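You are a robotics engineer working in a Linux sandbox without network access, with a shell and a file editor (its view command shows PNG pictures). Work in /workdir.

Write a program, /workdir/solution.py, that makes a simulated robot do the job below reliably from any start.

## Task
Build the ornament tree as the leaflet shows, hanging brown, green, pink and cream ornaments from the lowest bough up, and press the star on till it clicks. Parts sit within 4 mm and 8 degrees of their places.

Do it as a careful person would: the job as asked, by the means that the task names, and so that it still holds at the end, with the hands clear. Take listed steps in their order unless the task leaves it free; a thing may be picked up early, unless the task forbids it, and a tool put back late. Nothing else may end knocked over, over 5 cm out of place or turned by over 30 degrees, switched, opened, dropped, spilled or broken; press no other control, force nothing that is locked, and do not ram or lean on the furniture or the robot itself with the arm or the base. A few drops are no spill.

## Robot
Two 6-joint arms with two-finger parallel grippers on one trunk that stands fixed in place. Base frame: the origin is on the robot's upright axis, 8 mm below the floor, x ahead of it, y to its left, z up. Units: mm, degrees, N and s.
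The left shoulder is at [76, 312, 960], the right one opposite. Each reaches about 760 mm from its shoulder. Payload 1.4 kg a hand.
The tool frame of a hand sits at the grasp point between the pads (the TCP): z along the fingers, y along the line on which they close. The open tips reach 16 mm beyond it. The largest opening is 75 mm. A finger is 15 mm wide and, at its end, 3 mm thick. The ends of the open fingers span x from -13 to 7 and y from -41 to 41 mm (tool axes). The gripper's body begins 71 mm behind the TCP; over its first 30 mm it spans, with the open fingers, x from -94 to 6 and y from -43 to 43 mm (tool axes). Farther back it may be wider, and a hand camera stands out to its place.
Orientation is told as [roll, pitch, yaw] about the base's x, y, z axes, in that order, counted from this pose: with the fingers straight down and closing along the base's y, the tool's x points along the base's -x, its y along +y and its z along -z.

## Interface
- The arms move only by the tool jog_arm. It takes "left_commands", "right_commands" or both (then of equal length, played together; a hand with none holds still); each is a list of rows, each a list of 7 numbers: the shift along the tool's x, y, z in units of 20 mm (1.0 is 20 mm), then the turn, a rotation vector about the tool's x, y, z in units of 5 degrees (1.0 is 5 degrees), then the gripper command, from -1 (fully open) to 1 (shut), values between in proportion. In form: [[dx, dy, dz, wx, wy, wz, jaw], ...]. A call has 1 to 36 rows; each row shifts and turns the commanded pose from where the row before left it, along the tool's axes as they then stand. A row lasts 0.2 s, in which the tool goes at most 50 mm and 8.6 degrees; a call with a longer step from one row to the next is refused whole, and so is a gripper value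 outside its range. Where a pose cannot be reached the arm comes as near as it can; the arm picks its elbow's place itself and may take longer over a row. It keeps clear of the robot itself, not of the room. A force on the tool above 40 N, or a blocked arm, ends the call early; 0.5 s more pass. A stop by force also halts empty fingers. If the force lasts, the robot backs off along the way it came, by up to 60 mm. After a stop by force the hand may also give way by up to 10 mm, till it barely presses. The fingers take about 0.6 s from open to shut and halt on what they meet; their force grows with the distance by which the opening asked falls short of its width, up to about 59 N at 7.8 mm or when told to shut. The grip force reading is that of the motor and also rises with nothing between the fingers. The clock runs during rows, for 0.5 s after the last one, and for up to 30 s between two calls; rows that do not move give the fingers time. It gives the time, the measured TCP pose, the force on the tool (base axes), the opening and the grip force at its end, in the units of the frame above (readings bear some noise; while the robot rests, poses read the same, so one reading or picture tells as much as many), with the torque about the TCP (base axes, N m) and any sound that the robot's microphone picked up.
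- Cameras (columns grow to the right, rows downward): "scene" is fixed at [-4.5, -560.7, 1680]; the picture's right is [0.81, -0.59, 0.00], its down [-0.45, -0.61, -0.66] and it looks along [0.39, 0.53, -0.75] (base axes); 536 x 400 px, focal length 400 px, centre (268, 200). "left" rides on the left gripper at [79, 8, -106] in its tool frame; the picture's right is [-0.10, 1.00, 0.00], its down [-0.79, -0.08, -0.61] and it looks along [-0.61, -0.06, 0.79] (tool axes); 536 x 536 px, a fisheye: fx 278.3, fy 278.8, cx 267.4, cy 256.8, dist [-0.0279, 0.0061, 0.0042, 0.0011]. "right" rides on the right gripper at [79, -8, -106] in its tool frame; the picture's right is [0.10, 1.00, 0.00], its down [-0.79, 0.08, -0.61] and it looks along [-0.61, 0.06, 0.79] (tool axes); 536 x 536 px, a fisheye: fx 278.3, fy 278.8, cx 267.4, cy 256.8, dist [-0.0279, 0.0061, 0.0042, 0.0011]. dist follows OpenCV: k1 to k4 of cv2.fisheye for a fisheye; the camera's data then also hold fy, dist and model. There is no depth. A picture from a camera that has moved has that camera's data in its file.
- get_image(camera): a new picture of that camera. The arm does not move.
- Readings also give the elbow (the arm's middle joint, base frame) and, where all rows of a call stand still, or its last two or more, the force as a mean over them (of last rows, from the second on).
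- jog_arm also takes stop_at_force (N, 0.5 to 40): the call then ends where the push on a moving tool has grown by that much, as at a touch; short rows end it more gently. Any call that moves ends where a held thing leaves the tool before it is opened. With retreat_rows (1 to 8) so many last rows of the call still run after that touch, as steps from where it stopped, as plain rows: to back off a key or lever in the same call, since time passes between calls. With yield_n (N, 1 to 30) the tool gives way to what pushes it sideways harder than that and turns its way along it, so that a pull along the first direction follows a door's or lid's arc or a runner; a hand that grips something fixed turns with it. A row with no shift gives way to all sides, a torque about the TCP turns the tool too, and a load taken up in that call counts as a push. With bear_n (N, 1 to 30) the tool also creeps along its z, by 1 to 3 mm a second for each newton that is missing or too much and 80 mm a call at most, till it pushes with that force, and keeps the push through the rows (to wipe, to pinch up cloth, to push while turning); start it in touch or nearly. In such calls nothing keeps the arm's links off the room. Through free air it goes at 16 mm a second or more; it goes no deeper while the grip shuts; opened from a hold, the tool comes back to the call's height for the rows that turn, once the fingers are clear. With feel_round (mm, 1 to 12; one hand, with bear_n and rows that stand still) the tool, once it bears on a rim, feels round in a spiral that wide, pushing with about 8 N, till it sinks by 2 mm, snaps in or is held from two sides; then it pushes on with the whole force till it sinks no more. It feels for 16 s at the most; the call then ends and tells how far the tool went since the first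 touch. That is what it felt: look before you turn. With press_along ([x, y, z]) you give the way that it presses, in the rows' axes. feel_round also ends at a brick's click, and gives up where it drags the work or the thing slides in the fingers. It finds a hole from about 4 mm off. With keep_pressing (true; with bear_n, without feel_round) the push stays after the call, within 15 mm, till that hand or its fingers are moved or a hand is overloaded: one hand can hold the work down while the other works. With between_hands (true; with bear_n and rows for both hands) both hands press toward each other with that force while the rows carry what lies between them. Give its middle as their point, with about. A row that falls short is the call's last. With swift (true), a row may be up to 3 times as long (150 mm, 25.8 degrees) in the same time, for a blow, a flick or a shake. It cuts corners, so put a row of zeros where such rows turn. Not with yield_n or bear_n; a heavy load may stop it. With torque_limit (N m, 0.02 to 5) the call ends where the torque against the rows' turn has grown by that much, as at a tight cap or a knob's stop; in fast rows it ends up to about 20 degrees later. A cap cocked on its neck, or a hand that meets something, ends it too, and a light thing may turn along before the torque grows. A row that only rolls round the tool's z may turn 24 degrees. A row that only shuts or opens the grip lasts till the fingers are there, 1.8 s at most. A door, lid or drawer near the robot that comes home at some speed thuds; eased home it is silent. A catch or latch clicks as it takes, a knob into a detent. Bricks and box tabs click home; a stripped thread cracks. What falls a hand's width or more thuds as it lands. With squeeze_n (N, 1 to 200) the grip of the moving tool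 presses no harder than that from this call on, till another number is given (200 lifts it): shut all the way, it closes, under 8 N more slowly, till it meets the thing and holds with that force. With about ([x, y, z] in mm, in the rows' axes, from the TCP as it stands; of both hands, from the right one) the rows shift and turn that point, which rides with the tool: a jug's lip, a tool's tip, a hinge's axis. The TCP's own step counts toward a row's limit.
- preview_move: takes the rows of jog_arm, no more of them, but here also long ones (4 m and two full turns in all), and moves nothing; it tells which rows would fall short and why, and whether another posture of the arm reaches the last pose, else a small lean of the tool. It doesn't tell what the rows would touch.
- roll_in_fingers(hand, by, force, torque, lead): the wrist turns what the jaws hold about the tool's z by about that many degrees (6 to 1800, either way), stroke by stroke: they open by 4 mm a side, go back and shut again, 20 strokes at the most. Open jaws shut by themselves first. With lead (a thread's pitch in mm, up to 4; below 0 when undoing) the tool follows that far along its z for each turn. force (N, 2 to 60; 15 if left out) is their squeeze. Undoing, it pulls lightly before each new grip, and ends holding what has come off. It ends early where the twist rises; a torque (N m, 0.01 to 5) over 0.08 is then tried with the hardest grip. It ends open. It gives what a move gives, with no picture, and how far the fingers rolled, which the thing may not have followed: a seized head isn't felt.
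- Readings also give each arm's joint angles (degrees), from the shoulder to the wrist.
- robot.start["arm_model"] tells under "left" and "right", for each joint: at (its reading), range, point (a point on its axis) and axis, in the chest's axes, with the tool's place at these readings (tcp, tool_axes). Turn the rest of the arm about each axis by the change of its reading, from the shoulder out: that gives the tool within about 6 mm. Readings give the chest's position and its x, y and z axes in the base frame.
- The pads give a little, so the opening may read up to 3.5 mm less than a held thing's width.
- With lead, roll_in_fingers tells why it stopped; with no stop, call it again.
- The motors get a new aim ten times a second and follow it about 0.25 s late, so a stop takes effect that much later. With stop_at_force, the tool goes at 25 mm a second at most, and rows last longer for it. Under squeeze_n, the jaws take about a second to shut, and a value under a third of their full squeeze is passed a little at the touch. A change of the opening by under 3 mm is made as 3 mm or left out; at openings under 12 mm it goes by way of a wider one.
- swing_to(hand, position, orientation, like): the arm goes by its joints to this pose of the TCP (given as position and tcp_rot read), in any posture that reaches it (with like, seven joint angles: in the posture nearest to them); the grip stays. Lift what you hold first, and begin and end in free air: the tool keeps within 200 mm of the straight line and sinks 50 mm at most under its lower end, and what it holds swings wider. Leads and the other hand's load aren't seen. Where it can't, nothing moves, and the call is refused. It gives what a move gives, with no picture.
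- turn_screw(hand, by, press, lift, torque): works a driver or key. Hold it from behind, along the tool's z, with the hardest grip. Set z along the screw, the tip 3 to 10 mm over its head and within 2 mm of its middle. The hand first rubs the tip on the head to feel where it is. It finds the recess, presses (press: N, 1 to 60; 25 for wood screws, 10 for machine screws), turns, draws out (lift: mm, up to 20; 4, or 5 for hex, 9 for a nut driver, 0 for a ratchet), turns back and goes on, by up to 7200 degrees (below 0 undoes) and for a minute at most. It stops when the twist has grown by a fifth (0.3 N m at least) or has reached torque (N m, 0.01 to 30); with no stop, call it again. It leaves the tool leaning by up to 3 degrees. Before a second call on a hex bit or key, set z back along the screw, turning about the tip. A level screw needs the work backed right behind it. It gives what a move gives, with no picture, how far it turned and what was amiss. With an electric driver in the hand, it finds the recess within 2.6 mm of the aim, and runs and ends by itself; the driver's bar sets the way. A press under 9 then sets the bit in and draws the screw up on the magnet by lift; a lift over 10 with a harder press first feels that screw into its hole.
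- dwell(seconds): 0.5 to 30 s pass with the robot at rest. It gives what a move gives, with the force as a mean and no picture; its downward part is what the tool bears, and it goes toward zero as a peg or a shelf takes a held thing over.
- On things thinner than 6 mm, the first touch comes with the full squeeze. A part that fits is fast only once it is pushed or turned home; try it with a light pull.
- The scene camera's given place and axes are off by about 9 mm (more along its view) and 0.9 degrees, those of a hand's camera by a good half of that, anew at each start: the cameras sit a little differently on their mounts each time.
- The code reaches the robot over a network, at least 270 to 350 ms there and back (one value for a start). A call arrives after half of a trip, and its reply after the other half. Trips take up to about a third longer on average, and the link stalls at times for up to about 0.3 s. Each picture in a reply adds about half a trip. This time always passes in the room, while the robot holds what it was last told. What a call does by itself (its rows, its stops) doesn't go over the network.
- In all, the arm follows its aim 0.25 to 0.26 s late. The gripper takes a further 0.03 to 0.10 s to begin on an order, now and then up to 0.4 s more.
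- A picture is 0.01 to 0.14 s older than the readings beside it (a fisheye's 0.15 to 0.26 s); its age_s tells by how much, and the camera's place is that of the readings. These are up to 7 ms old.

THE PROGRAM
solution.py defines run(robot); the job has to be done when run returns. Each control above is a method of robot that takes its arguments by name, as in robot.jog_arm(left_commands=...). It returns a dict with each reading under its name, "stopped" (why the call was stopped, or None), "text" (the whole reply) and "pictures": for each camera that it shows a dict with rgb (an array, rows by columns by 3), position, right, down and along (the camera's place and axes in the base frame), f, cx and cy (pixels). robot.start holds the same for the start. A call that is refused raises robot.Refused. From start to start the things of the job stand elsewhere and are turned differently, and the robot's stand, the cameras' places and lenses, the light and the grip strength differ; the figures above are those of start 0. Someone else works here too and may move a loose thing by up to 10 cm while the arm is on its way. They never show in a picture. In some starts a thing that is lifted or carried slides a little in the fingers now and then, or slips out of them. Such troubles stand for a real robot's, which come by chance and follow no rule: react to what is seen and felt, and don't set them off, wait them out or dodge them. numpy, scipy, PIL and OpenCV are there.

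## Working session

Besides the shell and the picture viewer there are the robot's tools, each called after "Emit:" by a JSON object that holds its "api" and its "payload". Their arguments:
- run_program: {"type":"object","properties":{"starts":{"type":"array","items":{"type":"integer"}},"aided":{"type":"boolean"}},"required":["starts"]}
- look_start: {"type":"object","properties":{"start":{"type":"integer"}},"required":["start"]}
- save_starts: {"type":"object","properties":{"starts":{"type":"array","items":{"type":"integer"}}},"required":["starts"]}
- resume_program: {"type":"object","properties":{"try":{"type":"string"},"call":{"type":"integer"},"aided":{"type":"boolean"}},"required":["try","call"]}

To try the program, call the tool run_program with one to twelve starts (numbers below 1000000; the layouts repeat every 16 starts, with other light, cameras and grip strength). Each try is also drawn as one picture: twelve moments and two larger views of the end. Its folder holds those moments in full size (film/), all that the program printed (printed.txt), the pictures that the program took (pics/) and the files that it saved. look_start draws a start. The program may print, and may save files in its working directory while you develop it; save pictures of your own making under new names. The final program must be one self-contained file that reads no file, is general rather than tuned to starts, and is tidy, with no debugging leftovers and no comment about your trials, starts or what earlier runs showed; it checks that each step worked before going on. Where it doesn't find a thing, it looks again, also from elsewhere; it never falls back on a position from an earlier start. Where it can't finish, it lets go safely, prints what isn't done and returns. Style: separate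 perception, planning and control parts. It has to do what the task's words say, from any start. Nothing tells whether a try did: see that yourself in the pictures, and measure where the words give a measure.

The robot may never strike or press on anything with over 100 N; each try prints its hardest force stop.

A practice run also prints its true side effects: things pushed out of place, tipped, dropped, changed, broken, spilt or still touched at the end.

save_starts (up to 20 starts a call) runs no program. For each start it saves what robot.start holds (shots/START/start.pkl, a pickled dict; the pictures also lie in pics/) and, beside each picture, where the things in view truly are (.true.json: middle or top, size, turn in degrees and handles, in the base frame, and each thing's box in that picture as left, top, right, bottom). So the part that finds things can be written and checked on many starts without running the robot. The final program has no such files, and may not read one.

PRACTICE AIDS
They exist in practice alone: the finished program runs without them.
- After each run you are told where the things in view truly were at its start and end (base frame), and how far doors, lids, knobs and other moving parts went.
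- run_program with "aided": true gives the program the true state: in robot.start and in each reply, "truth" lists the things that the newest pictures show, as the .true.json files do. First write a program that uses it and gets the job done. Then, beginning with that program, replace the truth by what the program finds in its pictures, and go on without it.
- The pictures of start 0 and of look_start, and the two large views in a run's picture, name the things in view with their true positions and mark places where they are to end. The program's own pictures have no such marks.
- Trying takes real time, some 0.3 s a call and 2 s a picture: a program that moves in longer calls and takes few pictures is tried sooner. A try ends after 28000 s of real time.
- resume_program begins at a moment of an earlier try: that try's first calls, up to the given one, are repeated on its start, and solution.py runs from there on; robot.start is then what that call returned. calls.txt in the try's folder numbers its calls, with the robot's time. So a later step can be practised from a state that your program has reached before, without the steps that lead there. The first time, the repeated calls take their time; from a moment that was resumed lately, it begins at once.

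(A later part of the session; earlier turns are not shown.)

```bash
cd /workdir && cat src/m_ctl.py src/n_crew.py && cat src/x.py && grep -n "def enter" -A22 src_ctx8a/p_job.py; cat mk.sh; cat ed.py
```

```text
# =============================================================================
# Control
# =============================================================================

def stated_tool(reply, hand):
    axes = Rotation.from_euler("xyz", reply[hand + "_tcp_rot"], degrees=True).as_matrix()
    return frame(reply[hand + "_position"], axes @ np.diag([-1.0, 1, -1]))


class Arm:
    """One arm, commanded in true poses; its load is a part in the tool frame."""

    def __init__(self, robot, hand):
        self.robot, self.hand = robot, hand
        self.nominal, self.model = ArmModel(hand), ArmModel(hand)
        self.mount = inverse(stated_tool(robot.start, hand)) @ stated_camera(robot.start["pictures"][hand])
        self.jaw, self.load, self.grasp, self.clicked = -1.0, None, None, False
        self.read(robot.start)
        # The pose last commanded, and the twist by which it leads the tool when nothing touches.
        self.aim, self.lead = self.stated, np.zeros(6)

    def read(self, reply):
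        self.reply = reply
        self.stated = stated_tool(reply, self.hand)
        self.readings = self.nominal.solve(self.stated)
        if np.isnan(self.readings).any():
            self.readings = np.delete(reply[self.hand + "_joint angles"], 2)
        self.opening = reply[self.hand + "_grip_width"]
        self.force = np.array(reply[self.hand + "_force"])

    @property
    def joints(self):
        return self.model.joints(self.readings)

    @property
    def tool(self):
        return self.model.tool(self.joints)

    @property
    def hold(self):
        """The grasp as it has turned out."""
        return replace(self.grasp, tool=inverse(self.load.pose)[None], width=np.array([self.opening]))

    def space(self, blocks):
        load = carried_spheres(self.load.pose, self.load.kind.spheres) if self.load else np.zeros((0, 4))
        return Space(self.model, blocks, self.opening, load)

    @property
    def obstacles(self):
        return self.space([]).obstacles(self.joints)

    def jog(self, rows, **options):
        """One call; tells whether it ran to its end."""
        try:
            self.read(self.robot.jog_arm(**{self.hand + "_commands": rows}, **options))
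        except self.robot.Refused as refusal:
            raise Setback(f"a move of the {self.hand} arm was refused") from refusal
        text = self.reply["text"]
        self.clicked |= bool(re.search("heard:.*(snap|click)", text))
        through = not self.reply["stopped"] and "out of reach" not in text
        for row in np.array(rows):
            self.aim = self.aim @ frame(20 * row[:3], rotation(5 * row[3:6])) if through else self.stated
        if self.load and (self.opening < 0.4 * self.grasp.width[0] or "left the tool" in text):
            kind, self.load = self.load.kind, None
            raise Setback(f"the {kind.name} slipped out of the {self.hand} hand")
        return through

    def still(self, count):
        return [[0.0] * 6 + [self.jaw]] * count

    def rows(self, poses, push):
        joints = self.model.solve(np.asarray(poses))
        if np.isnan(joints).any():
            raise Setback("a pose is out of reach")
        rows, last = [], self.aim
        readings = self.model.readings(joints) + np.reshape(push, (-1, 1)) * self.model.give(joints)
        for goal in nudged(self.nominal.tool(readings), self.lead):
            for pose in straight(last, goal, 48, 8.4):
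                step, last = inverse(last) @ pose, pose
                rows.append(np.r_[step[:3, 3] / 20, rotation_vector(step) / 5, self.jaw].tolist())
        return rows

    def feel(self, poses, push=0.0, rest=0, **options):
        """Runs through poses in touch with something, pressing down by push; tells whether nothing stopped it."""
        rows = self.rows(poses, push) + self.still(rest)
        return all(self.jog(rows[k:k + 36], **options) for k in range(0, len(rows), 36))

    def follow(self, poses, rest=0, touching=False):
        if not touching:
            if norm(twist_between(self.stated, self.aim) / [6, 6, 6, 1.2, 1.2, 1.2]) > 1:
                self.aim = self.stated
            self.lead = twist_between(self.stated, self.aim)
        if not self.feel(poses, rest=rest):
            raise (Balk if "would meet" in self.reply["text"] else Setback)(f"the {self.hand} arm was held up on its way")

    def move(self, *poses, step=8.0, **options):
        legs = itertools.pairwise([self.tool, *poses])
        self.follow(np.concatenate([straight(start, end, step, step / 2) for start, end in legs]), **options)

    def reach(self, *poses, step=8.0):
        """Moves through free air and makes up for what the soft joints fall short by."""
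        self.move(*poses, step=step)
        for _ in range(2):
            short = twist_between(self.tool, poses[-1])
            if 1.4 < norm(short) < 7:
                self.move(nudged(self.tool, 0.7 * short))

    def open_to(self, width):
        self.jaw = max(1 - width / 37.5, -1)
        self.jog(self.still(1))

    def shut(self, force):
        self.jaw = 1.0
        self.jog(self.still(1), squeeze_n=force)

    def picture(self):
        data = self.robot.get_image(camera=self.hand)["pictures"][self.hand]
        return Picture(self.hand, data, self.mount, self.opening, self.model)


class Crew:
    """Both arms, moving and looking clear of each other and of all that is known."""

    def __init__(self, robot):
        self.arms = [Arm(robot, hand) for hand in HANDS]
        self.random = np.random.default_rng(0)
        self.world = None

    def other(self, arm):
        return self.arms[arm is self.arms[0]]

    @property
    def holder(self):
        return next((arm for arm in self.arms if arm.load), None)

    def nearest(self, place):
        """The free arm that is nearest to a place."""
        return min(self.arms, key=lambda arm: (bool(arm.load), norm(arm.model.base[:3, 3] - place)))

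    def blocks(self, without=None):
        return self.world.blocks(without) if self.world else ROBOT_BODY + UNEXPLORED

    def make_room(self, arm, postures):
        """Parks the other arm if it stands near any of these postures."""
        other = self.other(arm)
        if gaps(arm.space([]).spheres(arm.model.links(postures)), other.obstacles).min() < MARGIN:
            self.travel(other, PARKED)

    def travel(self, arm, joints):
        """Moves an arm by a free way; if the robot balks at that, by one that gives its other parts a wider berth."""
        if abs(arm.joints - joints).max() > 0.5:
            other = self.other(arm).obstacles
            space = arm.space(self.blocks() + other)
            try:
                arm.follow(Trip(space, arm.joints, joints, self.random).poses(), rest=1)
            except Balk:
                arm.follow(Trip(replace(space, shunned=ROBOT_BODY + other), arm.joints, joints, self.random).poses(), rest=1)

    def go(self, arm, joints):
        """Moves an arm once the other one, if it is idle, is parked; arms that cross are undone in the order that works."""
        other = self.other(arm)
        if np.isnan(joints).any():
            raise Setback("a pose is out of reach")
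        if not other.load and abs(other.joints - PARKED).max() > 3:
            try:
                self.travel(other, PARKED)
            except Setback:
                self.travel(arm, PARKED)
                self.travel(other, PARKED)
        self.travel(arm, joints)

    def unfold(self):
        for arm in self.arms:
            arm.move(frame([*arm.tool[:2, 3], 1065]) @ tool_axes(0, -25), step=16)
        for arm in self.arms:
            self.travel(arm, PARKED)

    def face(self, arm, points, rate, without=None, distance=160.0, keep_off=()):
        """Turns an arm's camera on some points, from a direction that rate likes."""
        other = self.other(arm)
        space = arm.space([*self.blocks(), *keep_off, *(other.obstacles if other.load else [])])
        screens = self.blocks(without) + (Space(other.model, [], other.opening).obstacles(other.joints) if other.load else [])
        self.go(arm, viewpoint(space, arm.joints, points, screens, rate, self.random, distance))

    def look(self, arm, points, rate, without=None, distance=160.0):
        self.face(arm, points, rate, without, distance)
        return arm.picture()


import pickle,time,sys
np.set_printoptions(precision=2,suppress=True,linewidth=170)
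PICS=[];JOGS=[]
_jog=Arm.jog
def _j(self,rows,**o):
    try: return _jog(self,rows,**o)
    finally:
        r=self.reply;odd=[l for l in r['text'].splitlines() if l.strip() and not l.startswith(('stops so far','left_','right_','chest','time_s','left joints','right joints'))]
        print(f"{'!!' if odd else '  '}{r['time_s']:.0f} {self.hand[0]} n{len(rows)}",o or '',self.tool[:3,3].round(1),'lead',twist_between(self.stated,self.aim).round(1),'F',self.force.round(),'w',self.opening,' '.join(odd)[:300])
Arm.jog=_j
_pic=Arm.picture
def _p(self):
    p=_pic(self);p.n=len(PICS);p.errors=self.model.errors;p.load=self.load and (self.load.kind.name,self.load.pose,self.grasp.spot[0]);PICS.append(0);pickle.dump([p.__dict__],open(f'p{p.n}.pkl','wb'));return p
Arm.picture=_p
_lv=Calibration.level
def _l(self,*a):
    _lv(self,*a);n=len(self.pictures)/2;both=(sum_by(self.point,1.*(self.view<n)*(self.miss<1))>0)&(sum_by(self.point,1.*(self.view>=n)*(self.miss<1))>0);print('LINKS',both.sum())
Calibration.level=_l
_sv=Scout.survey
def _s(self,j):
    _sv(self,j);W=self.world;print('SURVEY',round(time.process_time()),W.stand[:3,3],{k.name:W.missing(k) for k in KIT if W.missing(k)})
Scout.survey=_s
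_cf=World.confirm
def _c(self,step,ps):
    r=_cf(self,step,ps);pickle.dump(dict(stand=self.stand,built=[(p.kind.name,p.pose) for p in self.built.values()],loose=[(p.kind.name,p.pose) for p in self.loose],height=self.height,blocks=[[b.__dict__ for b in x] for x in (self.fixtures,self.boards)]),open(f'w{len(self.built)}.pkl','wb'));return r
World.confirm=_c
NS=[0]
def shot(gs,views,c,half=45,name=''):
    ims=[]
    for p in views:
        u=p.project(c);h=half*278/norm(c-p.eye);s=-150/h;M=np.array([[s,0,150-s*u[0]],[0,s,150-s*u[1]]]);im=cv2.warpAffine(cv2.convertScaleAbs(p.rgb[...,::-1],alpha=1.3),M,(300,300),flags=cv2.INTER_CUBIC)
        for k,g in enumerate(gs):
            for m in visible_marks(g,gs,p):
                for x in p.project(apply(g.pose,m[1]))*s+M[:,2]: cv2.circle(im,tuple(int(v) for v in np.round(x*4)),3,[(0,0,255),(255,255,0),(255,0,255),(0,255,0)][k%4],-1,cv2.LINE_AA,2)
        cv2.putText(im,f'{NS[0]} {name} {p.hand[0]}{p.n}',(3,14),0,0.45,(255,255,255));ims.append(im)
    cv2.imwrite(f'd{NS[0]:03d}.png',np.hstack(ims));print('shot',NS[0],name,' | '.join(f'{g.support:.2f} '+' '.join(f'{k}{v:.2f}' for k,v in g.seen.items()) for g in gs if g.seen));NS[0]+=1
_fit=fit;LAST={}
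def fit(gs,ps,*a,**k):
    v=_fit(gs,ps,*a,**k)
    if sys._getframe(1).f_code.co_name=='best_fit': LAST[id(gs[0])]=v
    return v
_bf=best_fit
def best_fit(r,ps,*a,**k):
    LAST.clear();p0=r[0].pose;g=_bf(r,ps,*a,**k);f=sys._getframe(1).f_code.co_name
    if f=='adopt': print('   limb',round(g.merit,2),twist_between(p0,g.pose).round(1));return g
    if f not in('best_of','find_stand'): shot([g,*k.get('screens',())],LAST[id(g)],g.pose[:3,3],55,f)
    print('   rivals',np.array([x.merit for x in r]),twist_between(p0,g.pose).round(1));return g
_fl=fit_load
def fit_load(load,spot,ps,others=(),unsure=False):
    p0=load.pose;c=ps[0].tool[:3,3]
    try: v,(g,h)=_fl(load,spot,ps,others,unsure)
    except Setback: shot([Guess(load.kind.shape,ps[0].tool@p0)],ps,c,55,'LOST');raise
    shot([g,*others,h],v,apply(g.pose,15*EZ*(load.kind.family=='ornament')),55,sys._getframe(2).f_code.co_name)
    print('   inhand',twist_between(p0,load.pose).round(1),'discord',(apply(v[1].pose@inverse(ps[1].pose),c)-c).round(1));return v,[g,h]
_co=Trip.corners
def _k(self):
    t=time.process_time()
    try: w=_co(self)
    except Setback: print('NOWAY',self.space.model.side,self.ends.round(1).tolist(),self.room.round());raise
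    if len(w)>2: print('   trip',len(w),round(time.process_time()-t),'top',self.space.model.tool(w)[:,2,3].max().round(),'load'*bool(len(self.space.load)))
    return w
Trip.corners=_k
PATIENCE=4
_run=run
def run(robot):
    import traceback
    try: _run(robot)
    except Exception as e:
        print('Giving CRASH',traceback.format_exc());sys.stdout.flush();sys.tracebacklimit=0;raise RuntimeError('crash, see log.txt') from None
124:    def enter(self, arm, route, rim):
125-        """Works a part's hole over the post or the pin, wiggling it the more the more often that has failed."""
126-        round_hole, axis = route.step.kind is STAR, frame(self.world.stand[:3, 3])
127-        arm.reach(raised(rim, 4 if round_hole else PIN + 4), step=4)
128-        arm.move(raised(rim, 3), step=4)
129-        phases, size = np.linspace(0, 6 * np.pi, 19), 1 + self.fumbles * 0.7
130-        if round_hole:
131-            wiggle = frame(1.5 * size * np.sin(phases / 6)[:, None] * (rotation(np.degrees(phases)[:, None] * EZ) @ EX))
132-        else:
133-            wiggle = axis @ turn(EZ, WIGGLE * size * np.sin(phases)) @ inverse(axis)
134-        poses = raised(wiggle @ rim, np.linspace(0, -7, len(phases)))
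135-        poses = [*poses[arm.model.slack(arm.model.solve(poses)) > 1], *raised(rim, [-9, -11])]
136-        arm.feel(poses, push=1.5, rest=1)
137-        tools = self.aim_at(arm, route)
138-        print('ENTRY', twist_between(tools[1], arm.tool).round(1))
139-        part, aim = arm.tool @ arm.load.pose, tools[1] @ arm.load.pose
140-        if part[2, 3] > aim[2, 3] - 6.5 or norm((part - aim)[:2, 3]) > 4:
141-            raise Setback(f"the {route.step.kind.name} did not go onto the post")
142-        return raised(arm.tool, (tools[2] @ arm.load.pose)[2, 3] - part[2, 3])
143-
144-    def thread(self, arm, route, tools):
145-        """Lets a part down the post in so loose a hold that it cannot jam: a bough just rests on the lower finger."""
146-        seat = raised(self.enter(arm, route, tools[1]), 4)
#!/bin/bash
# usage: mk.sh SECONDS file... ; builds a practice solution.py with a hard real-time watchdog
T=$1; shift
( sed "s/WATCHDOG_S/$T/" src/dog.py; cat "$@" ) > solution.py && python3 -m py_compile solution.py && date
def sub(f,a,b,n=1):
    f='/workdir/src/'+f.removesuffix('.py')+'.py';s=open(f).read();assert a in s,(f,a);open(f,'w').write(s.replace(a,b,n))
def between(f,a,b,new):
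    f='/workdir/src/'+f.removesuffix('.py')+'.py';s=open(f).read();i=s.index(a);j=s.index(b,i+1) if b else len(s);open(f,'w').write(s[:i]+new+s[j:])
```

```bash
cd /workdir && grep -h "^EXP" runs/022_*/log.txt | awk '{print}' | grep -E " (t4|t7) " | head -70; grep -h "^GRIP" runs/022_*/log.txt
```

```text
EXP trunk t4 [-0.8  0.7 -9.6 -0.3  0.5 -2.2] 31.0 0.2 [461.5 285.2]
EXP trunk t7 [-0.9  0.3 -9.  -1.1  0.5 -2. ] 31.0 0.5 [461.1 285.2]
EXP trunk t4 [-0.5 -0.3 -8.7 -0.2  0.6 -1.8] 31.0 0.7 [460.3 284.9]
EXP trunk t7 [ -0.9   0.3 -10.1  -1.2   1.9  -2.4] 31.0 1.7 [460.9 283.6]
EXP trunk t4 [ -1.7  -0.5 -10.   -0.1   0.6  -1.9] 31.0 0.3 [460.4 283.2]
EXP trunk t7 [-1.9 -0.8 -9.3 -0.2  0.6 -2.6] 31.0 -0.0 [459.7 283.8]
EXP bough t4 [ 0.8  0.4 -0.7  1.8 -0.3 -1.8] 31.0 -0.2 [453.8 284.1]
EXP bough t7 [ 0.4  0.3 -0.5  1.9 -0.3 -2.1] 31.0 -0.2 [453.3 284.6]
EXP bough t4 [ -0.3   0.6 -11.6  -0.7   0.4  -1. ] 31.0 -0.4 [443.4 289. ]
EXP bough t7 [ -0.4   0.8 -10.5   0.   -0.1  -0.7] 31.0 -0.5 [439.7 291.4]
EXP bough t4 [-0.3  0.4 -9.2 -0.3 -0.1 -0.8] 31.0 -0.3 [435.8 294.3]
EXP bough t7 [ -0.2  -0.  -11.    0.2  -0.   -1.2] 31.0 -0.8 [431.7 297.4]
EXP bough t4 [-4.1 10.6 52.9 12.  -2.8 -2.7] 31.0 -0.7 [433.7 293.4]
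EXP bough t7 [ -0.2   0.4 -10.4   0.2  -0.1  -0.6] 31.0 -0.1 [433. 295.]
EXP bough t4 [-0.6 -0.8 -0.8  2.3 -0.7 -1.3] 31.0 -0.1 [430.  296.5]
EXP bough t7 [-0.7  0.4 -9.4  0.  -0.1 -0.8] 31.0 -0.8 [427.8 298.7]
EXP bough t4 [ -0.2  -0.4 -11.7  -0.1   0.1  -0.8] 31.0 -0.3 [425.9 299.5]
EXP bough t7 [-0.   0.  -9.9  0.2 -0.4 -0.4] 31.0 0.1 [423.7 301.6]
EXP bough t4 [ 4.  16.8 45.6 12.2 -2.7 -2.9] 31.0 -0.7 [420.6 289.3]
EXP bough t7 [-0.4  0.  -8.8  0.2 -0.4 -0.6] 31.0 0.1 [421.9 290.6]
EXP bough t4 [-7.2 14.1 51.5 11.8 -3.5 -1.7] 31.0 -0.0 [420.3 281.8]
EXP bough t7 [ -0.5   0.5 -12.3  -0.3   0.6  -0.6] 31.0 -0.0 [413.3 285.4]
EXP bough t4 [-0.7  0.5 -8.1 -0.3  0.   1. ] 31.0 -0.1 [407.9 288.7]
EXP bough t7 [-0.7  0.6 -9.5  0.   0.2  1.1] 31.0 -0.4 [405.7 291.3]
EXP trunk t4 [  0.1   0.2 -15.4  -1.1   0.1  -0.5] 31.0 0.3 [334.2 202.3]
EXP trunk t7 [  0.5  -0.4 -13.1  -1.2   0.2  -0.3] 31.0 0.6 [333.9 203.1]
EXP trunk t4 [ -0.   -0.  -15.3  -1.    0.3  -1.3] 31.0 0.3 [333.9 202.2]
EXP trunk t7 [ -0.2  -0.3 -13.4  -0.7  -0.4  -0.8] 31.0 0.2 [333.8 202.3]
EXP trunk t4 [  0.1   0.2 -14.8  -0.6   0.2  -0.4] 31.0 0.1 [332.3 201.8]
EXP trunk t7 [ -0.2  -0.6 -13.   -0.5  -0.3  -1.8] 31.0 0.5 [333.5 201.7]
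EXP bough t4 [-0.1  0.3 -8.5 -0.1 -1.  -1. ] 31.0 -0.1 [336.  198.2]
EXP bough t7 [ 0.4  0.1 -8.5 -0.3 -0.6 -0.7] 31.0 -0.1 [337.  198.6]
EXP bough t4 [  0.1   0.5 -10.4  -0.6   0.5  -1.5] 31.0 0.1 [344.3 192.6]
EXP bough t7 [ 0.5  0.4 -9.8 -0.3  0.4 -1.3] 31.0 0.3 [346.2 190. ]
EXP bough t4 [  0.1   0.5 -11.   -0.4  -0.2  -1.5] 31.0 0.2 [354.2 183.8]
EXP bough t7 [ -0.    1.1 -10.5  -0.4   0.8  -1.4] 31.0 0.1 [354.6 183.1]
EXP bough t4 [  0.5   0.6 -10.3  -0.5   0.5  -1.2] 31.0 0.3 [359.7 178.5]
EXP bough t7 [  0.6   0.4 -11.7   0.1   0.9  -1. ] 31.0 0.4 [361.3 178.2]
EXP bough t4 [  0.9   1.  -10.6  -0.3   0.8  -1.2] 31.0 0.2 [365.3 172. ]
EXP bough t7 [  0.3   1.  -10.7  -0.4   0.4  -1.9] 31.0 0.2 [367.7 170.3]
EXP bough t4 [  0.1   1.2 -11.1  -0.4   0.1  -1.6] 31.0 0.2 [375.5 163.1]
EXP bough t7 [  0.3   1.1 -11.3  -0.6   0.5  -1.7] 31.0 0.3 [376.3 162.4]
EXP bough t4 [  0.7   1.3 -12.6  -0.7   0.   -1.5] 31.0 0.2 [378.2 147.4]
EXP bough t7 [  1.1   1.4 -12.6  -0.4   0.6  -1.2] 31.0 0.1 [379.4 145.9]
EXP bough t4 [  0.5   1.3 -11.3  -0.4   0.1  -1.6] 31.0 0.1 [382.5 139.1]
EXP bough t7 [  1.5   1.5 -13.6  -1.    0.2  -1.8] 31.0 0.2 [381.9 138.4]
EXP bough t4 [  1.3   0.6 -10.4  -0.3   0.1   0.5] 31.0 -0.0 [384.5 135.7]
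EXP bough t7 [  0.2   1.5 -10.1  -0.3   0.2   1.3] 31.0 -0.1 [386.2 134.3]
EXP trunk t4 [  0.3  -0.3 -11.1  -0.6  -0.3  -0.8] 31.0 -0.4 [522.5 141. ]
EXP trunk t7 [  0.5  -0.4 -14.7   0.5   0.4  -0.7] 31.0 0.1 [522.  140.8]
EXP trunk t4 [  0.   -0.9 -13.8   0.6   0.2  -0.7] 31.0 0.1 [521.1 140.4]
EXP trunk t7 [  0.3  -1.  -14.2   1.5   0.8  -1. ] 31.0 1.2 [520.5 140.4]
EXP trunk t4 [ -0.2  -0.6 -13.2   0.1   0.4  -0.8] 31.0 -0.0 [520.4 139.2]
EXP trunk t7 [ -0.3   0.  -11.8   0.5  -0.5  -1.6] 31.0 -0.1 [520.4 140.1]
EXP bough t4 [ 0.8  8.7 55.  10.7 -6.8 -2.4] 31.0 -0.2 [518.1 133.8]
EXP bough t7 [ 2.6 -0.2  0.8  1.9 -1.7 -3.2] 31.0 -1.0 [516.3 135.5]
EXP bough t4 [ -0.    0.1 -12.9  -1.2   0.2  -0.8] 31.0 0.1 [512.8 138.1]
EXP bough t7 [-0.1 10.8 53.8 11.1 -5.6 -2.6] 31.0 -0.2 [515.8 128. ]
EXP bough t4 [ -0.1  -0.2 -11.2  -0.5   0.5  -1.4] 31.0 -0.5 [508.6 133.1]
EXP bough t7 [-0.3 -0.8 -9.5 -0.5 -0.  -0.9] 31.0 0.2 [509.2 135. ]
EXP bough t4 [ -0.2  -0.2 -11.9  -0.2   0.4  -2.1] 31.0 -0.5 [506.4 135.7]
EXP bough t7 [-0.9 -1.  -9.6 -0.5  0.5 -1.7] 31.0 -0.1 [506.6 137.8]
EXP bough t4 [ -0.3  -0.5 -10.8  -0.7   0.   -0.9] 31.0 -0.0 [503.  140.8]
EXP bough t7 [-0.4 -0.7 -8.7 -0.3  0.3 -0.9] 31.0 0.1 [501.5 142.6]
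EXP bough t4 [-0.3 -1.2 -9.3  0.2  0.1 -1.5] 31.0 0.1 [502.6 142.5]
EXP bough t7 [ -0.3  -0.9 -11.3  -0.4   0.   -1.1] 31.0 -0.2 [501.7 144.1]
EXP bough t4 [ -0.6  -2.  -13.5  -0.8   0.5  -1.6] 31.0 -0.1 [501.6 144.7]
EXP bough t7 [ 1.3 -0.3 -0.1  1.8 -0.8 -2.3] 31.0 -0.2 [501.4 144.8]
EXP bough t4 [-0.7 -1.  -9.2 -0.1  0.  -2. ] 31.0 -0.3 [498.4 148.1]
EXP bough t7 [ -0.8  -0.9 -10.5  -0.3   0.3  -1.4] 31.0 -0.2 [498.2 149.6]
GRIP [(40.0, 5.2), (40.0, 5.7), (40.0, 5.1), (40.0, 5.1)]
GRIP [(40.2, 4.1), (40.2, 4.5), (40.2, 3.9), (40.2, 4.0)]
GRIP [(42.6, 2.8), (42.6, 2.8), (42.6, 2.7), (42.6, 2.5)]
GRIP [(41.1, 5.6), (41.1, 5.8), (41.1, 5.0), (41.1, 5.1)]
GRIP [(39.6, 4.3), (39.6, 4.3), (39.6, 4.6), (39.6, 4.0)]
GRIP [(40.2, 4.9), (40.2, 5.4), (40.2, 4.7), (40.2, 4.8)]
GRIP [(39.9, 4.4), (39.9, 4.7), (39.9, 4.9), (39.9, 4.2)]
GRIP [(42.9, 2.5), (42.9, 2.5), (42.9, 2.2), (42.9, 2.7)]
GRIP [(41.1, 7.0), (41.1, 6.2), (41.1, 6.2), (41.1, 6.9)]
GRIP [(42.3, 3.1), (42.3, 2.9), (42.3, 2.7), (42.3, 3.1)]
GRIP [(40.3, 9.8), (39.9, 7.8), (39.9, 7.6), (39.9, 7.9)]
GRIP [(42.6, 3.3), (42.6, 3.2), (42.6, 2.9), (42.6, 3.3)]
GRIP [(42.8, 4.8), (42.8, 5.0), (42.8, 5.1), (42.8, 4.6)]
GRIP [(42.6, 4.9), (42.6, 5.5), (42.6, 4.5), (42.6, 5.5)]
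GRIP [(40.7, 5.2), (40.9, 5.5), (40.9, 5.1), (40.9, 5.1)]
GRIP [(42.6, 2.9), (42.6, 3.2), (42.6, 3.0), (42.6, 3.3)]
GRIP [(41.2, 6.5), (41.2, 6.3), (41.2, 7.3), (41.4, 7.1)]
GRIP [(39.7, 5.1), (39.7, 4.8), (39.7, 4.7), (39.7, 5.0)]
GRIP [(42.4, 3.0), (42.4, 3.2), (42.4, 3.1), (42.4, 3.1)]
GRIP [(40.5, 5.7), (40.5, 5.9), (40.5, 5.9), (40.5, 6.6)]
```

```bash
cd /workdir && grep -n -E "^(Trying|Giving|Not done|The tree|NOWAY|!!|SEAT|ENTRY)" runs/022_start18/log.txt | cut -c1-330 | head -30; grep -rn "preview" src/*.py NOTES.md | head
```

```text
251:ENTRY [ -0.7  -0.1 -12.4  -0.1   1.3  -1.3]
254:SEAT [-0.1 -1.4  6.6 -0.3 -0.9  0.1]
818:ENTRY [  0.1   0.2 -11.5  -0.2   0.2   1.1]
820:!!1403 r n25 {'squeeze_n': 5, 'stop_at_force': 12} [399.5 260.8 861.1] lead [0. 0. 0. 0. 0. 0.] F [-1. -3.  2.] w 19.1 right hand out of reach, approached as far as the arm can: row 22 (row 22: the arm would meet the robot's body; short by 4.0 mm and 0.0 degrees)
821:!!1404 r n3 {'squeeze_n': 5, 'stop_at_force': 12} [400.1 260.4 860.6] lead [0. 0. 0. 0. 0. 0.] F [-2. -2.  0.] w 19.1 right hand out of reach, approached as far as the arm can: row 2 (row 2: the arm would meet the robot's body; short by 13.0 mm and 0.0 degrees)
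822:!!1406 r n3 {'squeeze_n': 5, 'stop_at_force': 12} [400.6 259.9 859.6] lead [0. 0. 0. 0. 0. 0.] F [-1. -3.  1.] w 19.1 right hand out of reach, approached as far as the arm can: row 2 (row 2: the arm would meet the robot's body; short by 13.0 mm and 0.0 degrees)
823:SEAT [ 1.5 -0.3 21.8  0.5 -0.2  0.1]
825:!!1408 r n6  [401.  260.  859.6] lead [0. 0. 0. 0. 0. 0.] F [-0. -2.  2.] w 23.1 right hand out of reach, approached as far as the arm can: row 1 (row 1: the arm would meet the robot's body; short by 6.0 mm and 1.0 degrees)
827:!!1411 r n6  [401.  260.  859.6] lead [0. 0. 0. 0. 0. 0.] F [-1. -2.  1.] w 23.1 right hand out of reach, approached as far as the arm can: row 1 (row 1: the arm would meet the robot's body; short by 7.0 mm and 0.0 degrees)
828:Trying again: the right arm was held up on its way.
868:Trying again: the stand is not to be seen.
909:Trying again: the stand is not to be seen.
946:Trying again: the stand is not to be seen.
1021:!!2082 l n10  [570.6  31.3 898.5] lead [0. 0. 0. 0. 0. 0.] F [ 2. -3.  7.] w 74.4 stopped in row 9 (left hand): the force on the tool passed its limit at 47 N (the readings are from after the stop); the commanded pose is now the measured one
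1022:Trying the left arm was held up on its way
1062:!!2250 l n15  [531.  108.4 851.6] lead [0. 0. 0. 0. 0. 0.] F [-4. -2.  8.] w 74.5 the left wrist leant on something, up to 27 N stopped in row 11 (left hand): the force on the tool passed its limit at 44 N (the readings are from after the stop); the commanded pose is now the measured one
1063:Trying the left arm was held up on its way
1064:!!2253 l n11  [561.7  45.3 888.1] lead [ 3.7 -1.7 -1.2  1.5 -2.  -0.1] F [-4.  1.  0.] w 74.8 the left wrist leant on something, up to 7 N
1089:Not done: longest bough, brown ball, brown ball, bead, long bough, green ball, green ball, bead, short bough, pink drop, pink drop, bead, shortest bough, cream drop, cream drop, star.
src/e3.py:13:            rows=L.rows(ps)[:36];print('PREV',z,pit,len(L.rows(straight(L.tool,A,40,8))),robot.preview_move(left_commands=rows)['text'][:230])
src/y1.py:14:        try: r=robot.preview_move(left_commands=[np.r_[s[:3,3]/20,rotation_vector(s)/5,arm.jaw].tolist() for s in S])
src/y2.py:16:            try: r=robot.preview_move(right_commands=rows)
```

```bash
cd /workdir && cat src/h_plan.py; sed -n 808,832p runs/022_start18/log.txt | cut -c1-220; grep -n "ROBOT_BODY" -A4 src/a_core.py src/e_kit.py src/g_world.py | head -40
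```

```text
# =============================================================================
# Planning: clearance and paths
# =============================================================================

ROBOT_BODY = [replace(block, radius=14) for block in (
    box((-150, -432, 793), (154, 432, 852)), box((-150, -50, 850), (-18, 50, 1750)),
    *(Block(frame([60, y, 935]), (57, 57, 90), cylinder=True) for y in (300, -300)))]
UNEXPLORED = [box((230, -900, 600), (1200, 900, 1022)), box((560, -900, 600), (1200, 900, 1110)),
              box((100, 570, 600), (1200, 900, 1600))]
PARKED = np.array([-35.0, -28, 100, 75, 90, -20])
SURVEY = np.array([[-20.0, -7, 91, 78, 91, 4], [-15, 13, 70, 78, 103, 61], [5, 14, 66, 78, 112, 75],
                   [0, 13, 70, 80, 90, 0], [-25, 1, 80, 78, 66, -40], [-18, 11, 72, 82, 68, -98],
                   [24, 1, 84, 80, 74, -77], [61, 21, 69, 62, 114, -91], [28, 17, 66, 74, 85, -11],
                   [24, 27, 54, 81, 78, 98], [35, 26, 55, 65, 87, 58]])
CAMERA = np.array([79.0, 0, -106])
MARGIN, FAR = 16.0, 45.0


@cache
def hand_spheres(side, opening):
    """Spheres (x, y, z, radius) that fill the gripper and its camera, in the tool frame."""
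    spheres = []
    for z, back, thickness in ((14.5, -6, 3), (7.5, -12, 3.7), (0, -19, 4.5), (-8, -26, 6.3), (-16, -34, 8.7),
                               (-26, -43, 13), (-38, -54, 17), (-50, -70, 21), (-62, -96, 23)):
        radius, front = thickness / 2, 7.5 - z / 14
        for x in np.linspace(back + radius, front - radius, round((front - back) / max(thickness, 6.5))):
            spheres += [(x, sign * (opening / 2 + radius), z, radius) for sign in (1, -1)]
    spheres += [(x, y, -83, 18) for x in (-80, -56, -32, -6) for y in (-30, -10, 10, 30)]
    spheres += [(x, y, -80, 15) for x in (-87, -1) for y in (-37, 37)]
    spheres += [(-44, 0, z, 37) for z in (-110, -138, -166)] + [(-82, 0, -104, 21)]
    spheres += [(x, 5 * side, -124, 11) for x in (0, 15, 30, 45, 60)] + [(88, 9 * side, -120, 24)]
    return np.array(spheres, float)


LINK_SPHERES = {
    1: np.array([(0, 0, 170, 40), (0, 0, 264, 58)], float),
    2: np.array([(40, 0, 45, 55), (100, 0, 60, 40), (150, 0, 60, 40), (200, 0, 60, 40)], float),
    3: np.array([(0, 0, 0, 46), (30, 0, 45, 36), (74, 0, 52, 35), (74, 0, 78, 35)], float),
}
ARM_SPHERES = sum(map(len, LINK_SPHERES.values()))


def carried_spheres(pose, spheres):
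    centres = apply(pose, spheres[:, :3])
    return np.concatenate([centres, np.broadcast_to(spheres[:, 3:], centres.shape[:-1] + (1,))], -1)


def gaps(spheres, blocks):
    """Each sphere's distance to the nearest block, up to FAR."""
    flat = spheres.reshape(-1, 4)
    x, y, z, radius = np.ascontiguousarray(flat.T, np.float32)
    nearest = np.full(len(flat), FAR)
    for block in blocks:
        centre = np.float32(block.pose[:3, 3])
        extent = np.float32(abs(block.pose[:3, :3]) @ block.half + block.radius + FAR)
        near = np.flatnonzero((abs(z - centre[2]) - radius < extent[2]) & (abs(y - centre[1]) - radius < extent[1]))
        near = near[abs(x[near] - centre[0]) - radius[near] < extent[0]]
        if len(near):
            nearest[near] = np.minimum(nearest[near], block.distance(flat[near, :3]) - flat[near, 3])
    return nearest.reshape(spheres.shape[:-1])


@dataclass
class Space:
    """The room in which one arm moves, with its opening and spheres round its load (tool frame); shunned blocks seem nearer."""

    model: ArmModel
    blocks: list
    opening: float = 75.0
    load: np.ndarray = field(default_factory=lambda: np.zeros((0, 4)))
    shunned: list = field(default_factory=list)

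    def spheres(self, links):
        hand = np.vstack([hand_spheres(self.model.side, round(self.opening)), self.load])
        return np.concatenate([carried_spheres(links[k], s) for k, s in (*LINK_SPHERES.items(), (5, hand))], -2)

    def obstacles(self, joints):
        """The arm in a posture, as the other arm has to reckon with it."""
        spheres = self.spheres(self.model.links(joints))
        hand = hand_spheres(self.model.side, round(self.opening))
        spheres[:, 3] += np.r_[[10] * ARM_SPHERES, 6 * (hand[:, 2] < -70), [0] * len(self.load)]
        return [Cluster(spheres[:ARM_SPHERES]), Cluster(spheres[ARM_SPHERES:])]

    def clearance(self, joints):
        """Free distance round the arm for each posture; far below zero if the joints do not allow it."""
        allowed = self.model.slack(joints) > 1
        links = self.model.links(joints[allowed])
        spheres = self.spheres(links)
        hand = spheres[:, ARM_SPHERES:]
        beside = (hand[..., :3] - links[1][:, None, :3, 3]) @ links[1][:, :3, :3]
        beside[..., 2] -= np.clip(beside[..., 2], 0, 264)
        result = np.full(allowed.shape, -99.0)
        result[allowed] = np.min([gaps(spheres, self.blocks).min(-1), (norm(beside) - hand[..., 3]).min(-1) - 50], 0)
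        if self.shunned:
            result[allowed] = np.minimum(result[allowed], 0.4 * gaps(spheres, self.shunned).min(-1))
        return result

    def travel_of(self, joints):
        """How far any part of the arm goes from each posture to the next."""
        return norm(np.diff(self.spheres(self.model.links(joints))[..., :3], axis=0)).max(-1)

    def between(self, start, end):
        return np.linspace(start, end, int(self.travel_of(np.linspace(start, end, 5)).sum() / 9) + 2)


class Trip:
    """The search for a free way between two postures; near these, it may come as close to things as they do."""

    def __init__(self, space, start, goal, random):
        self.space, self.ends, self.random, self.margin = space, np.array([start, goal]), random, MARGIN
        self.room, self.places = space.clearance(self.ends), space.model.tool(self.ends)[:, :3, 3]

    def free_part(self, a, b):
        """The postures along a straight leg as far as it is free, and whether that is all of it."""
        joints = self.space.between(a, b)
        away = norm(self.space.model.tool(joints)[:, None, :3, 3] - self.places) + abs(joints[:, None] - self.ends).max(-1)
        free = self.space.clearance(joints) >= np.minimum((self.room - 1.5 + self.margin * away / 200).min(1), self.margin)
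        return joints[:np.argmin(np.r_[True, free[1:], False])], free[1:].all()

    def free(self, a, b):
        return self.free_part(a, b)[1]

    def venture(self, tree):
        """A random posture, mostly one near those of a tree."""
        random, model = self.random, self.space.model
        if random.random() < 0.3:
            return random.uniform([-70, -30, 50, 0, 50, -100], [70, 40, 130, 85, 130, 100])
        twist = np.r_[random.normal([0, 0, 60], 65), random.normal(0, 20, 3)] * random.uniform(0.1, 1.5)
        return model.solve(nudged(model.tool(tree[random.integers(len(tree))][-1]), twist))

    def corners(self):
        """Postures joined by free straight legs, found by growing random trees from both ends; the margin shrinks if need be."""
        if self.free(*self.ends):
            return self.ends
        trees = [[[end]] for end in self.ends]
        for step in range(1500):
            own, other = trees[step % 2], trees[1 - step % 2]
            self.margin = np.interp(step, [200, 800], [MARGIN, MARGIN / 3])
            aim = self.venture(own)
            if np.isnan(aim).any():
                continue
            branch = min(own, key=lambda way: norm(way[-1] - aim))
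            reached, _ = self.free_part(branch[-1], aim)
            if len(reached) > 2:
                own.append(branch + [reached[-1]])
                facing = min(other, key=lambda way: norm(way[-1] - reached[-1]) * self.random.uniform(0.6, 1))
                if self.free(reached[-1], facing[-1]):
                    return self.shortened((own[-1] + facing[::-1])[::-1 if step % 2 else 1])
        raise Setback("found no free way for the arm")

    def shortened(self, way):
        """A way without needless corners; that of a load is also drawn taut, which keeps it low."""
        way, kept = [q for a, b in itertools.pairwise(way) for q in np.linspace(a, b, 4)[:-1]] + way[-1:], [0]
        for k in range(len(way) - 1):
            if k == kept[-1]:
                kept.append(next((j for j in range(len(way) - 1, k + 1, -1) if self.free(way[k], way[j])), k + 1))
        way = np.array(way)[kept]
        for share, k in itertools.product((0.5, 0.5, 0.25) if len(self.space.load) else (), range(1, len(way) - 1)):
            corner = way[k] + share * ((way[k - 1] + way[k + 1]) / 2 - way[k])
            if self.free(way[k - 1], corner) and self.free(corner, way[k + 1]):
                way[k] = corner
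        return way

    def poses(self, speed=42.0):
        """One tool pose for each row of the way, closer together near obstacles and at corners."""
        rows, space = [], self.space
        for a, b in itertools.pairwise(self.corners()):
            joints = space.between(a, b)
            steps = space.travel_of(joints)
            run = np.r_[0, np.cumsum(steps)]
            pace = np.clip(np.minimum(1.2 * space.clearance(joints), 10 + np.minimum(run, 0.5 * (run[-1] - run))), 8, speed)
            clock = np.r_[0, np.cumsum(steps / pace[1:] + 1e-6)]
            share = np.interp(np.linspace(0, clock[-1], int(clock[-1]) + 2)[1:], clock, np.linspace(0, 1, len(clock)))
            rows.append(a + share[:, None] * (b - a))
        return space.model.tool(np.concatenate(rows))


def tool_axes(heading, pitch, roll=0.0):
    """The tool pointing down, then rolled, pitched (below zero: pointing ahead) and headed."""
    return turn(EZ, heading) @ turn(EY, pitch) @ turn(EX, roll) @ turn(EY, 180)


def in_sight(points, eyes, blocks):
    """The share of the points that each eye can see past the blocks."""
    toward = eyes[:, None, None] - points[:, None]
    line = points[:, None] + toward * np.geomspace(0.04, 0.9, 22)[:, None]
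    return (gaps(np.concatenate([line, np.full(line.shape[:-1] + (1,), 2.5)], -1), blocks).min(-1) > 0).mean(-1)


def viewpoint(space, start, points, screens, rate, random, distance):
    """A posture from which the camera sees the points past the screens; rate judges the directions to look from."""
    count, model, target = 6000, space.model, points.mean(0)
    heading = bearing(target - model.base[:3, 3]) + random.normal(0, 12, count)
    pitch, roll, spin = random.uniform([-125, -85, -110], [20, 85, 110], (count, 3)).T
    inward = random.uniform(0, 20, count)
    rays = rotation(np.column_stack([random.uniform(-1, 1, count) * (18 + inward), -inward, 0 * inward])) @ EZ
    away = distance + random.exponential(45, count)
    tools = frame(target) @ tool_axes(heading, pitch, roll) @ turn(EZ, spin) @ frame(-CAMERA - away[:, None] * rays)
    joints, eyes = model.solve(tools), apply(tools, CAMERA)
    merit = rate(unit(eyes - target)) - away / 120 - np.nan_to_num(norm(joints - start)) / 250
    order = np.argsort(-merit)
    best = (-np.inf, None)
    for batch in np.array_split(order[(model.slack(joints[order]) > 3) & (joints[order, 1] > -50)], 16):
        if not len(batch) or merit[batch[0]] < best[0]:
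            break
        batch = batch[space.clearance(joints[batch]) > MARGIN + 2]
        if len(batch):
            total = merit[batch] + 5 * (in_sight(points, eyes[batch], screens) - 1)
            best = max(best, (total.max(), batch[total.argmax()]))
    if best[1] is None:
        raise Setback("found no place to look from")
    return joints[best[1]]


   inhand [-0.1 -0.  -0.   0.2  0.  -0. ] discord [ 1.1 -1.3  1.1]
   limb 0.91 [-0.2 -0.   0.1 -0.  -0.   0.1]
  1381 r n2  [ 397.8  259.2 1019.1] lead [ 0.4 -1.2  0.9 -0.1 -0.4 -0. ] F [ 1.  3. -1.] w 10.9 
  1382 r n2  [ 398.6  258.7 1015.6] lead [ 0.4 -0.8 -1.6  0.2 -0.3 -0. ] F [-1.  0.  1.] w 10.9 
  1383 r n1  [ 398.   258.8 1012.9] lead [ 0.9 -0.5 -0.6  0.4 -0.2 -0. ] F [-0. -1.  1.] w 10.9 
  1385 r n5  [399.3 259.  998.9] lead [ 0.2 -0.2 -3.4 -0.3  0.2  0. ] F [ 0. -2.  0.] w 10.9 
  1393 r n36  [399.1 260.1 980.8] lead [ 0.3 -1.5 -3.7 -0.5 -0.1 -0.5] F [ 1. -1.  2.] w 10.9 
shot 111 aim_at 0.83 fir0.90 wire0.89 hole0.00 | 0.85 wood0.92 walnut0.72 | 0.52 grey0.56
   inhand [-0.  -0.  -0.1 -0.   0.1 -0. ] discord [-0.1  0.1 -0.7]
   limb 0.83 [-0.1  0.1 -0.1  0.  -0.  -0.2]
ENTRY [  0.1   0.2 -11.5  -0.2   0.2   1.1]
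  1397 r n1  [399.  259.2 976.7] lead [ 0.4 -0.7  0.5  0.1 -0.3 -0.3] F [1. 1. 0.] w 19.1 
!!1403 r n25 {'squeeze_n': 5, 'stop_at_force': 12} [399.5 260.8 861.1] lead [0. 0. 0. 0. 0. 0.] F [-1. -3.  2.] w 19.1 right hand out of reach, approached as far as the arm can: row 22 (row 22: the arm would meet the rob
!!1404 r n3 {'squeeze_n': 5, 'stop_at_force': 12} [400.1 260.4 860.6] lead [0. 0. 0. 0. 0. 0.] F [-2. -2.  0.] w 19.1 right hand out of reach, approached as far as the arm can: row 2 (row 2: the arm would meet the robot'
!!1406 r n3 {'squeeze_n': 5, 'stop_at_force': 12} [400.6 259.9 859.6] lead [0. 0. 0. 0. 0. 0.] F [-1. -3.  1.] w 19.1 right hand out of reach, approached as far as the arm can: row 2 (row 2: the arm would meet the robot'
SEAT [ 1.5 -0.3 21.8  0.5 -0.2  0.1]
  1407 r n1  [401.  260.  859.6] lead [-0.3 -0.1  0.  -0.2  0.1  0. ] F [-1. -2.  1.] w 23.1 
!!1408 r n6  [401.  260.  859.6] lead [0. 0. 0. 0. 0. 0.] F [-0. -2.  2.] w 23.1 right hand out of reach, approached as far as the arm can: row 1 (row 1: the arm would meet the robot's body; short by 6.0 mm and 1.0 degre
  1410 r n1  [401.  260.  859.6] lead [0. 0. 0. 0. 0. 0.] F [-1. -2.  1.] w 23.1 
!!1411 r n6  [401.  260.  859.6] lead [0. 0. 0. 0. 0. 0.] F [-1. -2.  1.] w 23.1 right hand out of reach, approached as far as the arm can: row 1 (row 1: the arm would meet the robot's body; short by 7.0 mm and 0.0 degre
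Trying again: the right arm was held up on its way.
   trip 3 0 top 1102.0 
  1419 r n36  [ 227.2 -429.7 1096.1] lead [-1.   3.1  5.3 -0.4  0.3  0.2] F [1. 0. 1.] w 23.1 
  1422 l n11  [ 321.   220.1 1060.2] lead [-1.   1.8 -2.3  0.3 -0.1  0.2] F [ 1. -1.  1.] w 32.1 
  1425 l n8  [ 437.1  173.  1042.9] lead [-0.9  1.1 -3.1 -0.1  0.1  0.1] F [-2.  2. -2.] w 32.1 
src/g_world.py:222:        return ROBOT_BODY + self.fixtures + self.boards + [block.carried(self.stand) for block in STAND_BLOCKS] + parts
src/g_world.py-223-
src/g_world.py-224-
```

```bash
cd /workdir && sed -n '/^class ArmModel/,$p' src/a_core.py; cat t2.py | head -50; cat t24.py | head -60
```

```text
class ArmModel:
    """Kinematics of one arm with the errors that calibration finds.

    "Readings" are the motors' angles; "joints" are the links' true angles.
    """

    LOW = np.array([-148.0, -88, 2, -88, 2, -118])
    HIGH = np.array([173.0, 118, 175, 88, 178, 118])
    TOOL = frame([166.3, 0, -44], [[0, 0, 1], [0, 1, 0], [-1, 0, 0]])
    DEGREES_PER_NM = np.array([0.14, 0.14, 0.14, 2.9, 3.4, 3.4])
    # Name: (usual value, spread) of each group of errors.
    ERRORS = {
        "offset": ([0] * 6, [1.5, 1, 1, 2, 1.5, 2.5]),
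        "sag": ([0.04, 0.04, 0.25, 0.25], [0.02, 0.02, 0.08, 0.08]),
        "play": ([0.11, 0.11], [0.04, 0.04]),
        "base": ([0] * 3, [7, 7, 7]),
        "lean": ([0] * 2, [0.1, 0.1]),
        "length": ([0] * 3, [0.7, 0.7, 0.4]),
        "mount": ([0] * 6, [5, 3, 6, 0.6, 0.6, 0.6]),
        "lens": ([0] * 3, [0.2, 0.2, 0.2]),
    }
    USUAL = np.concatenate([usual for usual, _ in ERRORS.values()])
    SPREAD = np.concatenate([spread for _, spread in ERRORS.values()])

    def __init__(self, hand, errors=USUAL):
        self.side = 1 if hand == "left" else -1
        self.set_errors(errors)

    def set_errors(self, errors):
        self.errors = np.array(errors, float)
        ends = np.cumsum([len(usual) for usual, _ in self.ERRORS.values()])
        self.error = dict(zip(self.ERRORS, np.split(self.errors, ends[:-1])))
        self.base = frame([60, 300 * self.side, 960] + self.error["base"], rotation([*self.error["lean"], 0]))
        self.upper, self.fore, self.wrist = [264, 245, 74.1] + self.error["length"]

    def links(self, joints):
        """Poses of shoulder, upper arm, forearm, the two wrist links and the tool."""
        q = np.moveaxis(np.asarray(joints, float), -1, 0)
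        shoulder = self.base @ turn(EZ, -self.side * q[0])
        upper = shoulder @ frame([20, 0, 0]) @ turn(EY, q[1])
        fore = upper @ frame([0, 0, self.upper]) @ turn(EY, q[2] - 90)
        wrist = fore @ frame([self.fore, 0, 60]) @ turn(EY, q[3])
        swivel = wrist @ frame([self.wrist, 0, 0]) @ turn(EZ, self.side * (q[4] - 90))
        return shoulder, upper, fore, wrist, swivel, swivel @ turn(EX, -self.side * q[5]) @ self.TOOL

    def tool(self, joints):
        return self.links(joints)[-1]

    def solve(self, tool):
        """Joints for tool poses; NaN where they are too far."""
        swivel = inverse(self.base) @ tool @ inverse(self.TOOL)
        heading = bearing(swivel[..., :3, 3])
        m = turn(EZ, -heading) @ swivel
        pitch = np.arctan2(-m[..., 2, 0], m[..., 0, 0])
        yaw = np.arcsin(np.clip(m[..., 1, 0], -1, 1))
        roll = np.arctan2(-m[..., 1, 2], m[..., 1, 1])
        out = m[..., 0, 3] - 20 - self.wrist * np.cos(pitch)
        up = m[..., 2, 3] + self.wrist * np.sin(pitch)
        a, b = self.upper, np.hypot(self.fore, 60)
        cosine = (out ** 2 + up ** 2 - a * a - b * b) / (2 * a * b)
        bend = np.arccos(np.where(abs(cosine) <= 1, cosine, np.nan))
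        lift = np.arctan2(out, up) - np.arctan2(b * np.sin(bend), a + b * np.cos(bend))
        lift, elbow, pitch, yaw, roll = np.degrees([lift, bend + np.arctan2(60, self.fore), pitch, yaw, roll])
        return np.stack([-self.side * heading, lift, elbow, pitch - lift - elbow + 90,
                         90 + self.side * yaw, -self.side * roll], -1)

    def slack(self, joints):
        """Degrees left to the nearest joint limit or to a nearly straight elbow."""
        readings = joints - self.error["offset"]
        left = np.minimum(readings - self.LOW, self.HIGH - readings).min(-1)
        return np.nan_to_num(np.minimum(left, (joints[..., 2] - 22) / 3), nan=-99)

    def deflection(self, joints):
        """Joints less readings: offsets, and sag and play under the links' weights."""
        links = self.links(joints)
        weights = [(14.4, [0, 0, 132]), (9.8, [122, 0, 30]), (4.6, [37, 0, 0]), (3.9, [20, 0, 0]), (7.4, [-44, 0, -95])]
        torque = np.zeros(np.shape(joints))
        for k, axis in enumerate([EY, EY, EY, self.side * EZ], 1):
            lever = sum(weight * (apply(link, centre) - links[k][..., :3, 3])
                        for link, (weight, centre) in zip(links[k:], weights[k - 1:]))
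            torque[..., k] = dot(np.cross(lever, -EZ), links[k][..., :3, :3] @ axis) / 1000
        return (self.error["offset"] + torque * [0, *self.error["sag"], 0]
                + np.tanh(torque / 0.05) * [0, 0, 0, *self.error["play"], 0])

    def give(self, joints):
        """How far the command has to lead each soft joint for the tool to press down with one newton."""
        sink = self.tool(joints)[..., None, 2, 3] - self.tool(joints[..., None, :] + np.degrees(1e-3) * np.eye(6))[..., 2, 3]
        return sink * self.DEGREES_PER_NM

    def joints(self, readings):
        return readings + self.deflection(readings)

    def readings(self, joints):
        return joints - self.deflection(joints - self.deflection(joints))


@dataclass
class Block:
    """An obstacle: a box, or a cylinder about z, grown by a radius."""

    pose: np.ndarray
    half: tuple = (0, 0, 0)
    radius: float = 0.0
    cylinder: bool = False

    def distance(self, points):
        local = abs((points - self.pose[:3, 3]) @ self.pose[:3, :3])
        if self.cylinder:
            beyond = np.stack([norm(local[..., :2]) - self.half[0], local[..., 2] - self.half[2]], -1)
        else:
            beyond = local - self.half
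        return norm(np.maximum(beyond, 0)) + np.minimum(beyond.max(-1), 0) - self.radius

    def carried(self, pose):
        return Block(pose @ self.pose, self.half, self.radius, self.cylinder)


class Cluster:
    """An obstacle made of spheres (x, y, z, radius)."""

    def __init__(self, spheres):
        self.centres, self.radii = spheres[:, :3], spheres[:, 3]
        self.half, self.radius = np.ptp(self.centres, axis=0) / 2, self.radii.max()
        self.pose = frame(self.centres.min(0) + self.half)

    def distance(self, points):
        return (cdist(points, self.centres) - self.radii).min(-1)


def box(low, high):
    return Block(frame(np.add(low, high) / 2), np.subtract(high, low) / 2)


exec(open('dev.py').read())
M=[ArmModel(h) for h in HANDS];rng=np.random.default_rng(0);N={1:'L',-1:'R'}
FAM=os.environ.get('FAM','tr bo or be st')
for s in map(int,sys.argv[1:]):
  for yaw in (0,90):
    W=snapped(s);t0=time.time();W.stand=frame(W.stand[:3,3])@turn(EZ,yaw+[t for t in truth(s) if 'stand' in t['name']][0]['yaw']);out=[]
    M=list(cal(s)[1].values())
    for stage in leaflet_stages():
      while stage:
        k=stage[0].kind;parts=[p for p in W.loose if p.kind is k];st=stage[0];r='none'
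        if parts and k.family[:2] in FAM:
            p=parts[0]
            for lee in (0,3,6):
                P=Planner(M,{x:W.stand for x in stage},W.blocks(p),W.table,rng,lee);o=P.pick(p,W.bed(p))
                if o or all(P.picking(m,p,W.bed(p)).max()<-99 for m in M): break
            if o:
                mer,m,g=o;r=N[m.side]
                for _ in range(3):
                    w=P.route_for(m,g)
                    if w: st=w.step;r+='*'*round(w.cost);break
                    me=P.meeting(m,g);m=P.partner(m);g=me.grasp;r+=N[m.side]
                r+=f'{-mer:.0f}'
            else: r='XXX('+''.join(N[m.side] for m in M if P.picking(m,p,W.bed(p)).max()>-99)+'/'+''.join(N[m.side] for m in M if P.placeable(m).max()>-99)+')'
            out.append(k.family[:2]+':'+r)
        if parts: W.loose.remove(parts[0])
        stage.remove(st);W.built[st]=Part(k,st.way[-1])
    print(s,round(time.time()-t0),round(wrap(bearing(W.stand[:3,0]),180)),*out,flush=True)
# smoke test of the logging wrappers
exec(open('dev.py').read());exec(open('src/x.py').read());os.chdir('/tmp')
run='018_start17';W=W_of(run,15);a,b=P(run,236),P(run,237);s=[s for s in W.stages[-2] if s not in W.built][0]
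def f():
    def g():
        sc=W.scaffold(s);W.adopt(s,sc,*fit_load(Part(KINDS[a.load[0]],a.load[1]),spot_of(a),[a,b],sc,True))
    g()
f()
s=[s for s in W.stages[-2] if s in W.built][0];del W.built[s];print(W.confirm(s,[P(run,227),P(run,228)]))
print(W.examine([p for p in W.loose if 'cream' in p.kind.name][0],[P(run,229),P(run,230)]))
print(W.square_up([P(run,k) for k in range(240,244)]))
M=ArmModel('left',a.errors);sp=Space(M,W.blocks(),40,carried_spheres(a.load[1],KINDS[a.load[0]].spheres));rng=np.random.default_rng(0)
for sh in ([],ROBOT_BODY): print(Trip(replace(sp,shunned=sh),M.solve(P(run,235).tool),M.solve(a.tool),rng).poses().shape)
A=survey_pics('018_start16');M={h:ArmModel(h) for h in HANDS};C=Calibration(A,M);st,v=find_stand(A);C.level(np.degrees(np.cross(EZ,st[:3,2])),v)
W=World(A,C.cloud,find_stand(A)[0]);print({k.name:W.missing(k) for k in KIT})
print(building_ease(list(M.values()),W,W.stand,rng))
```

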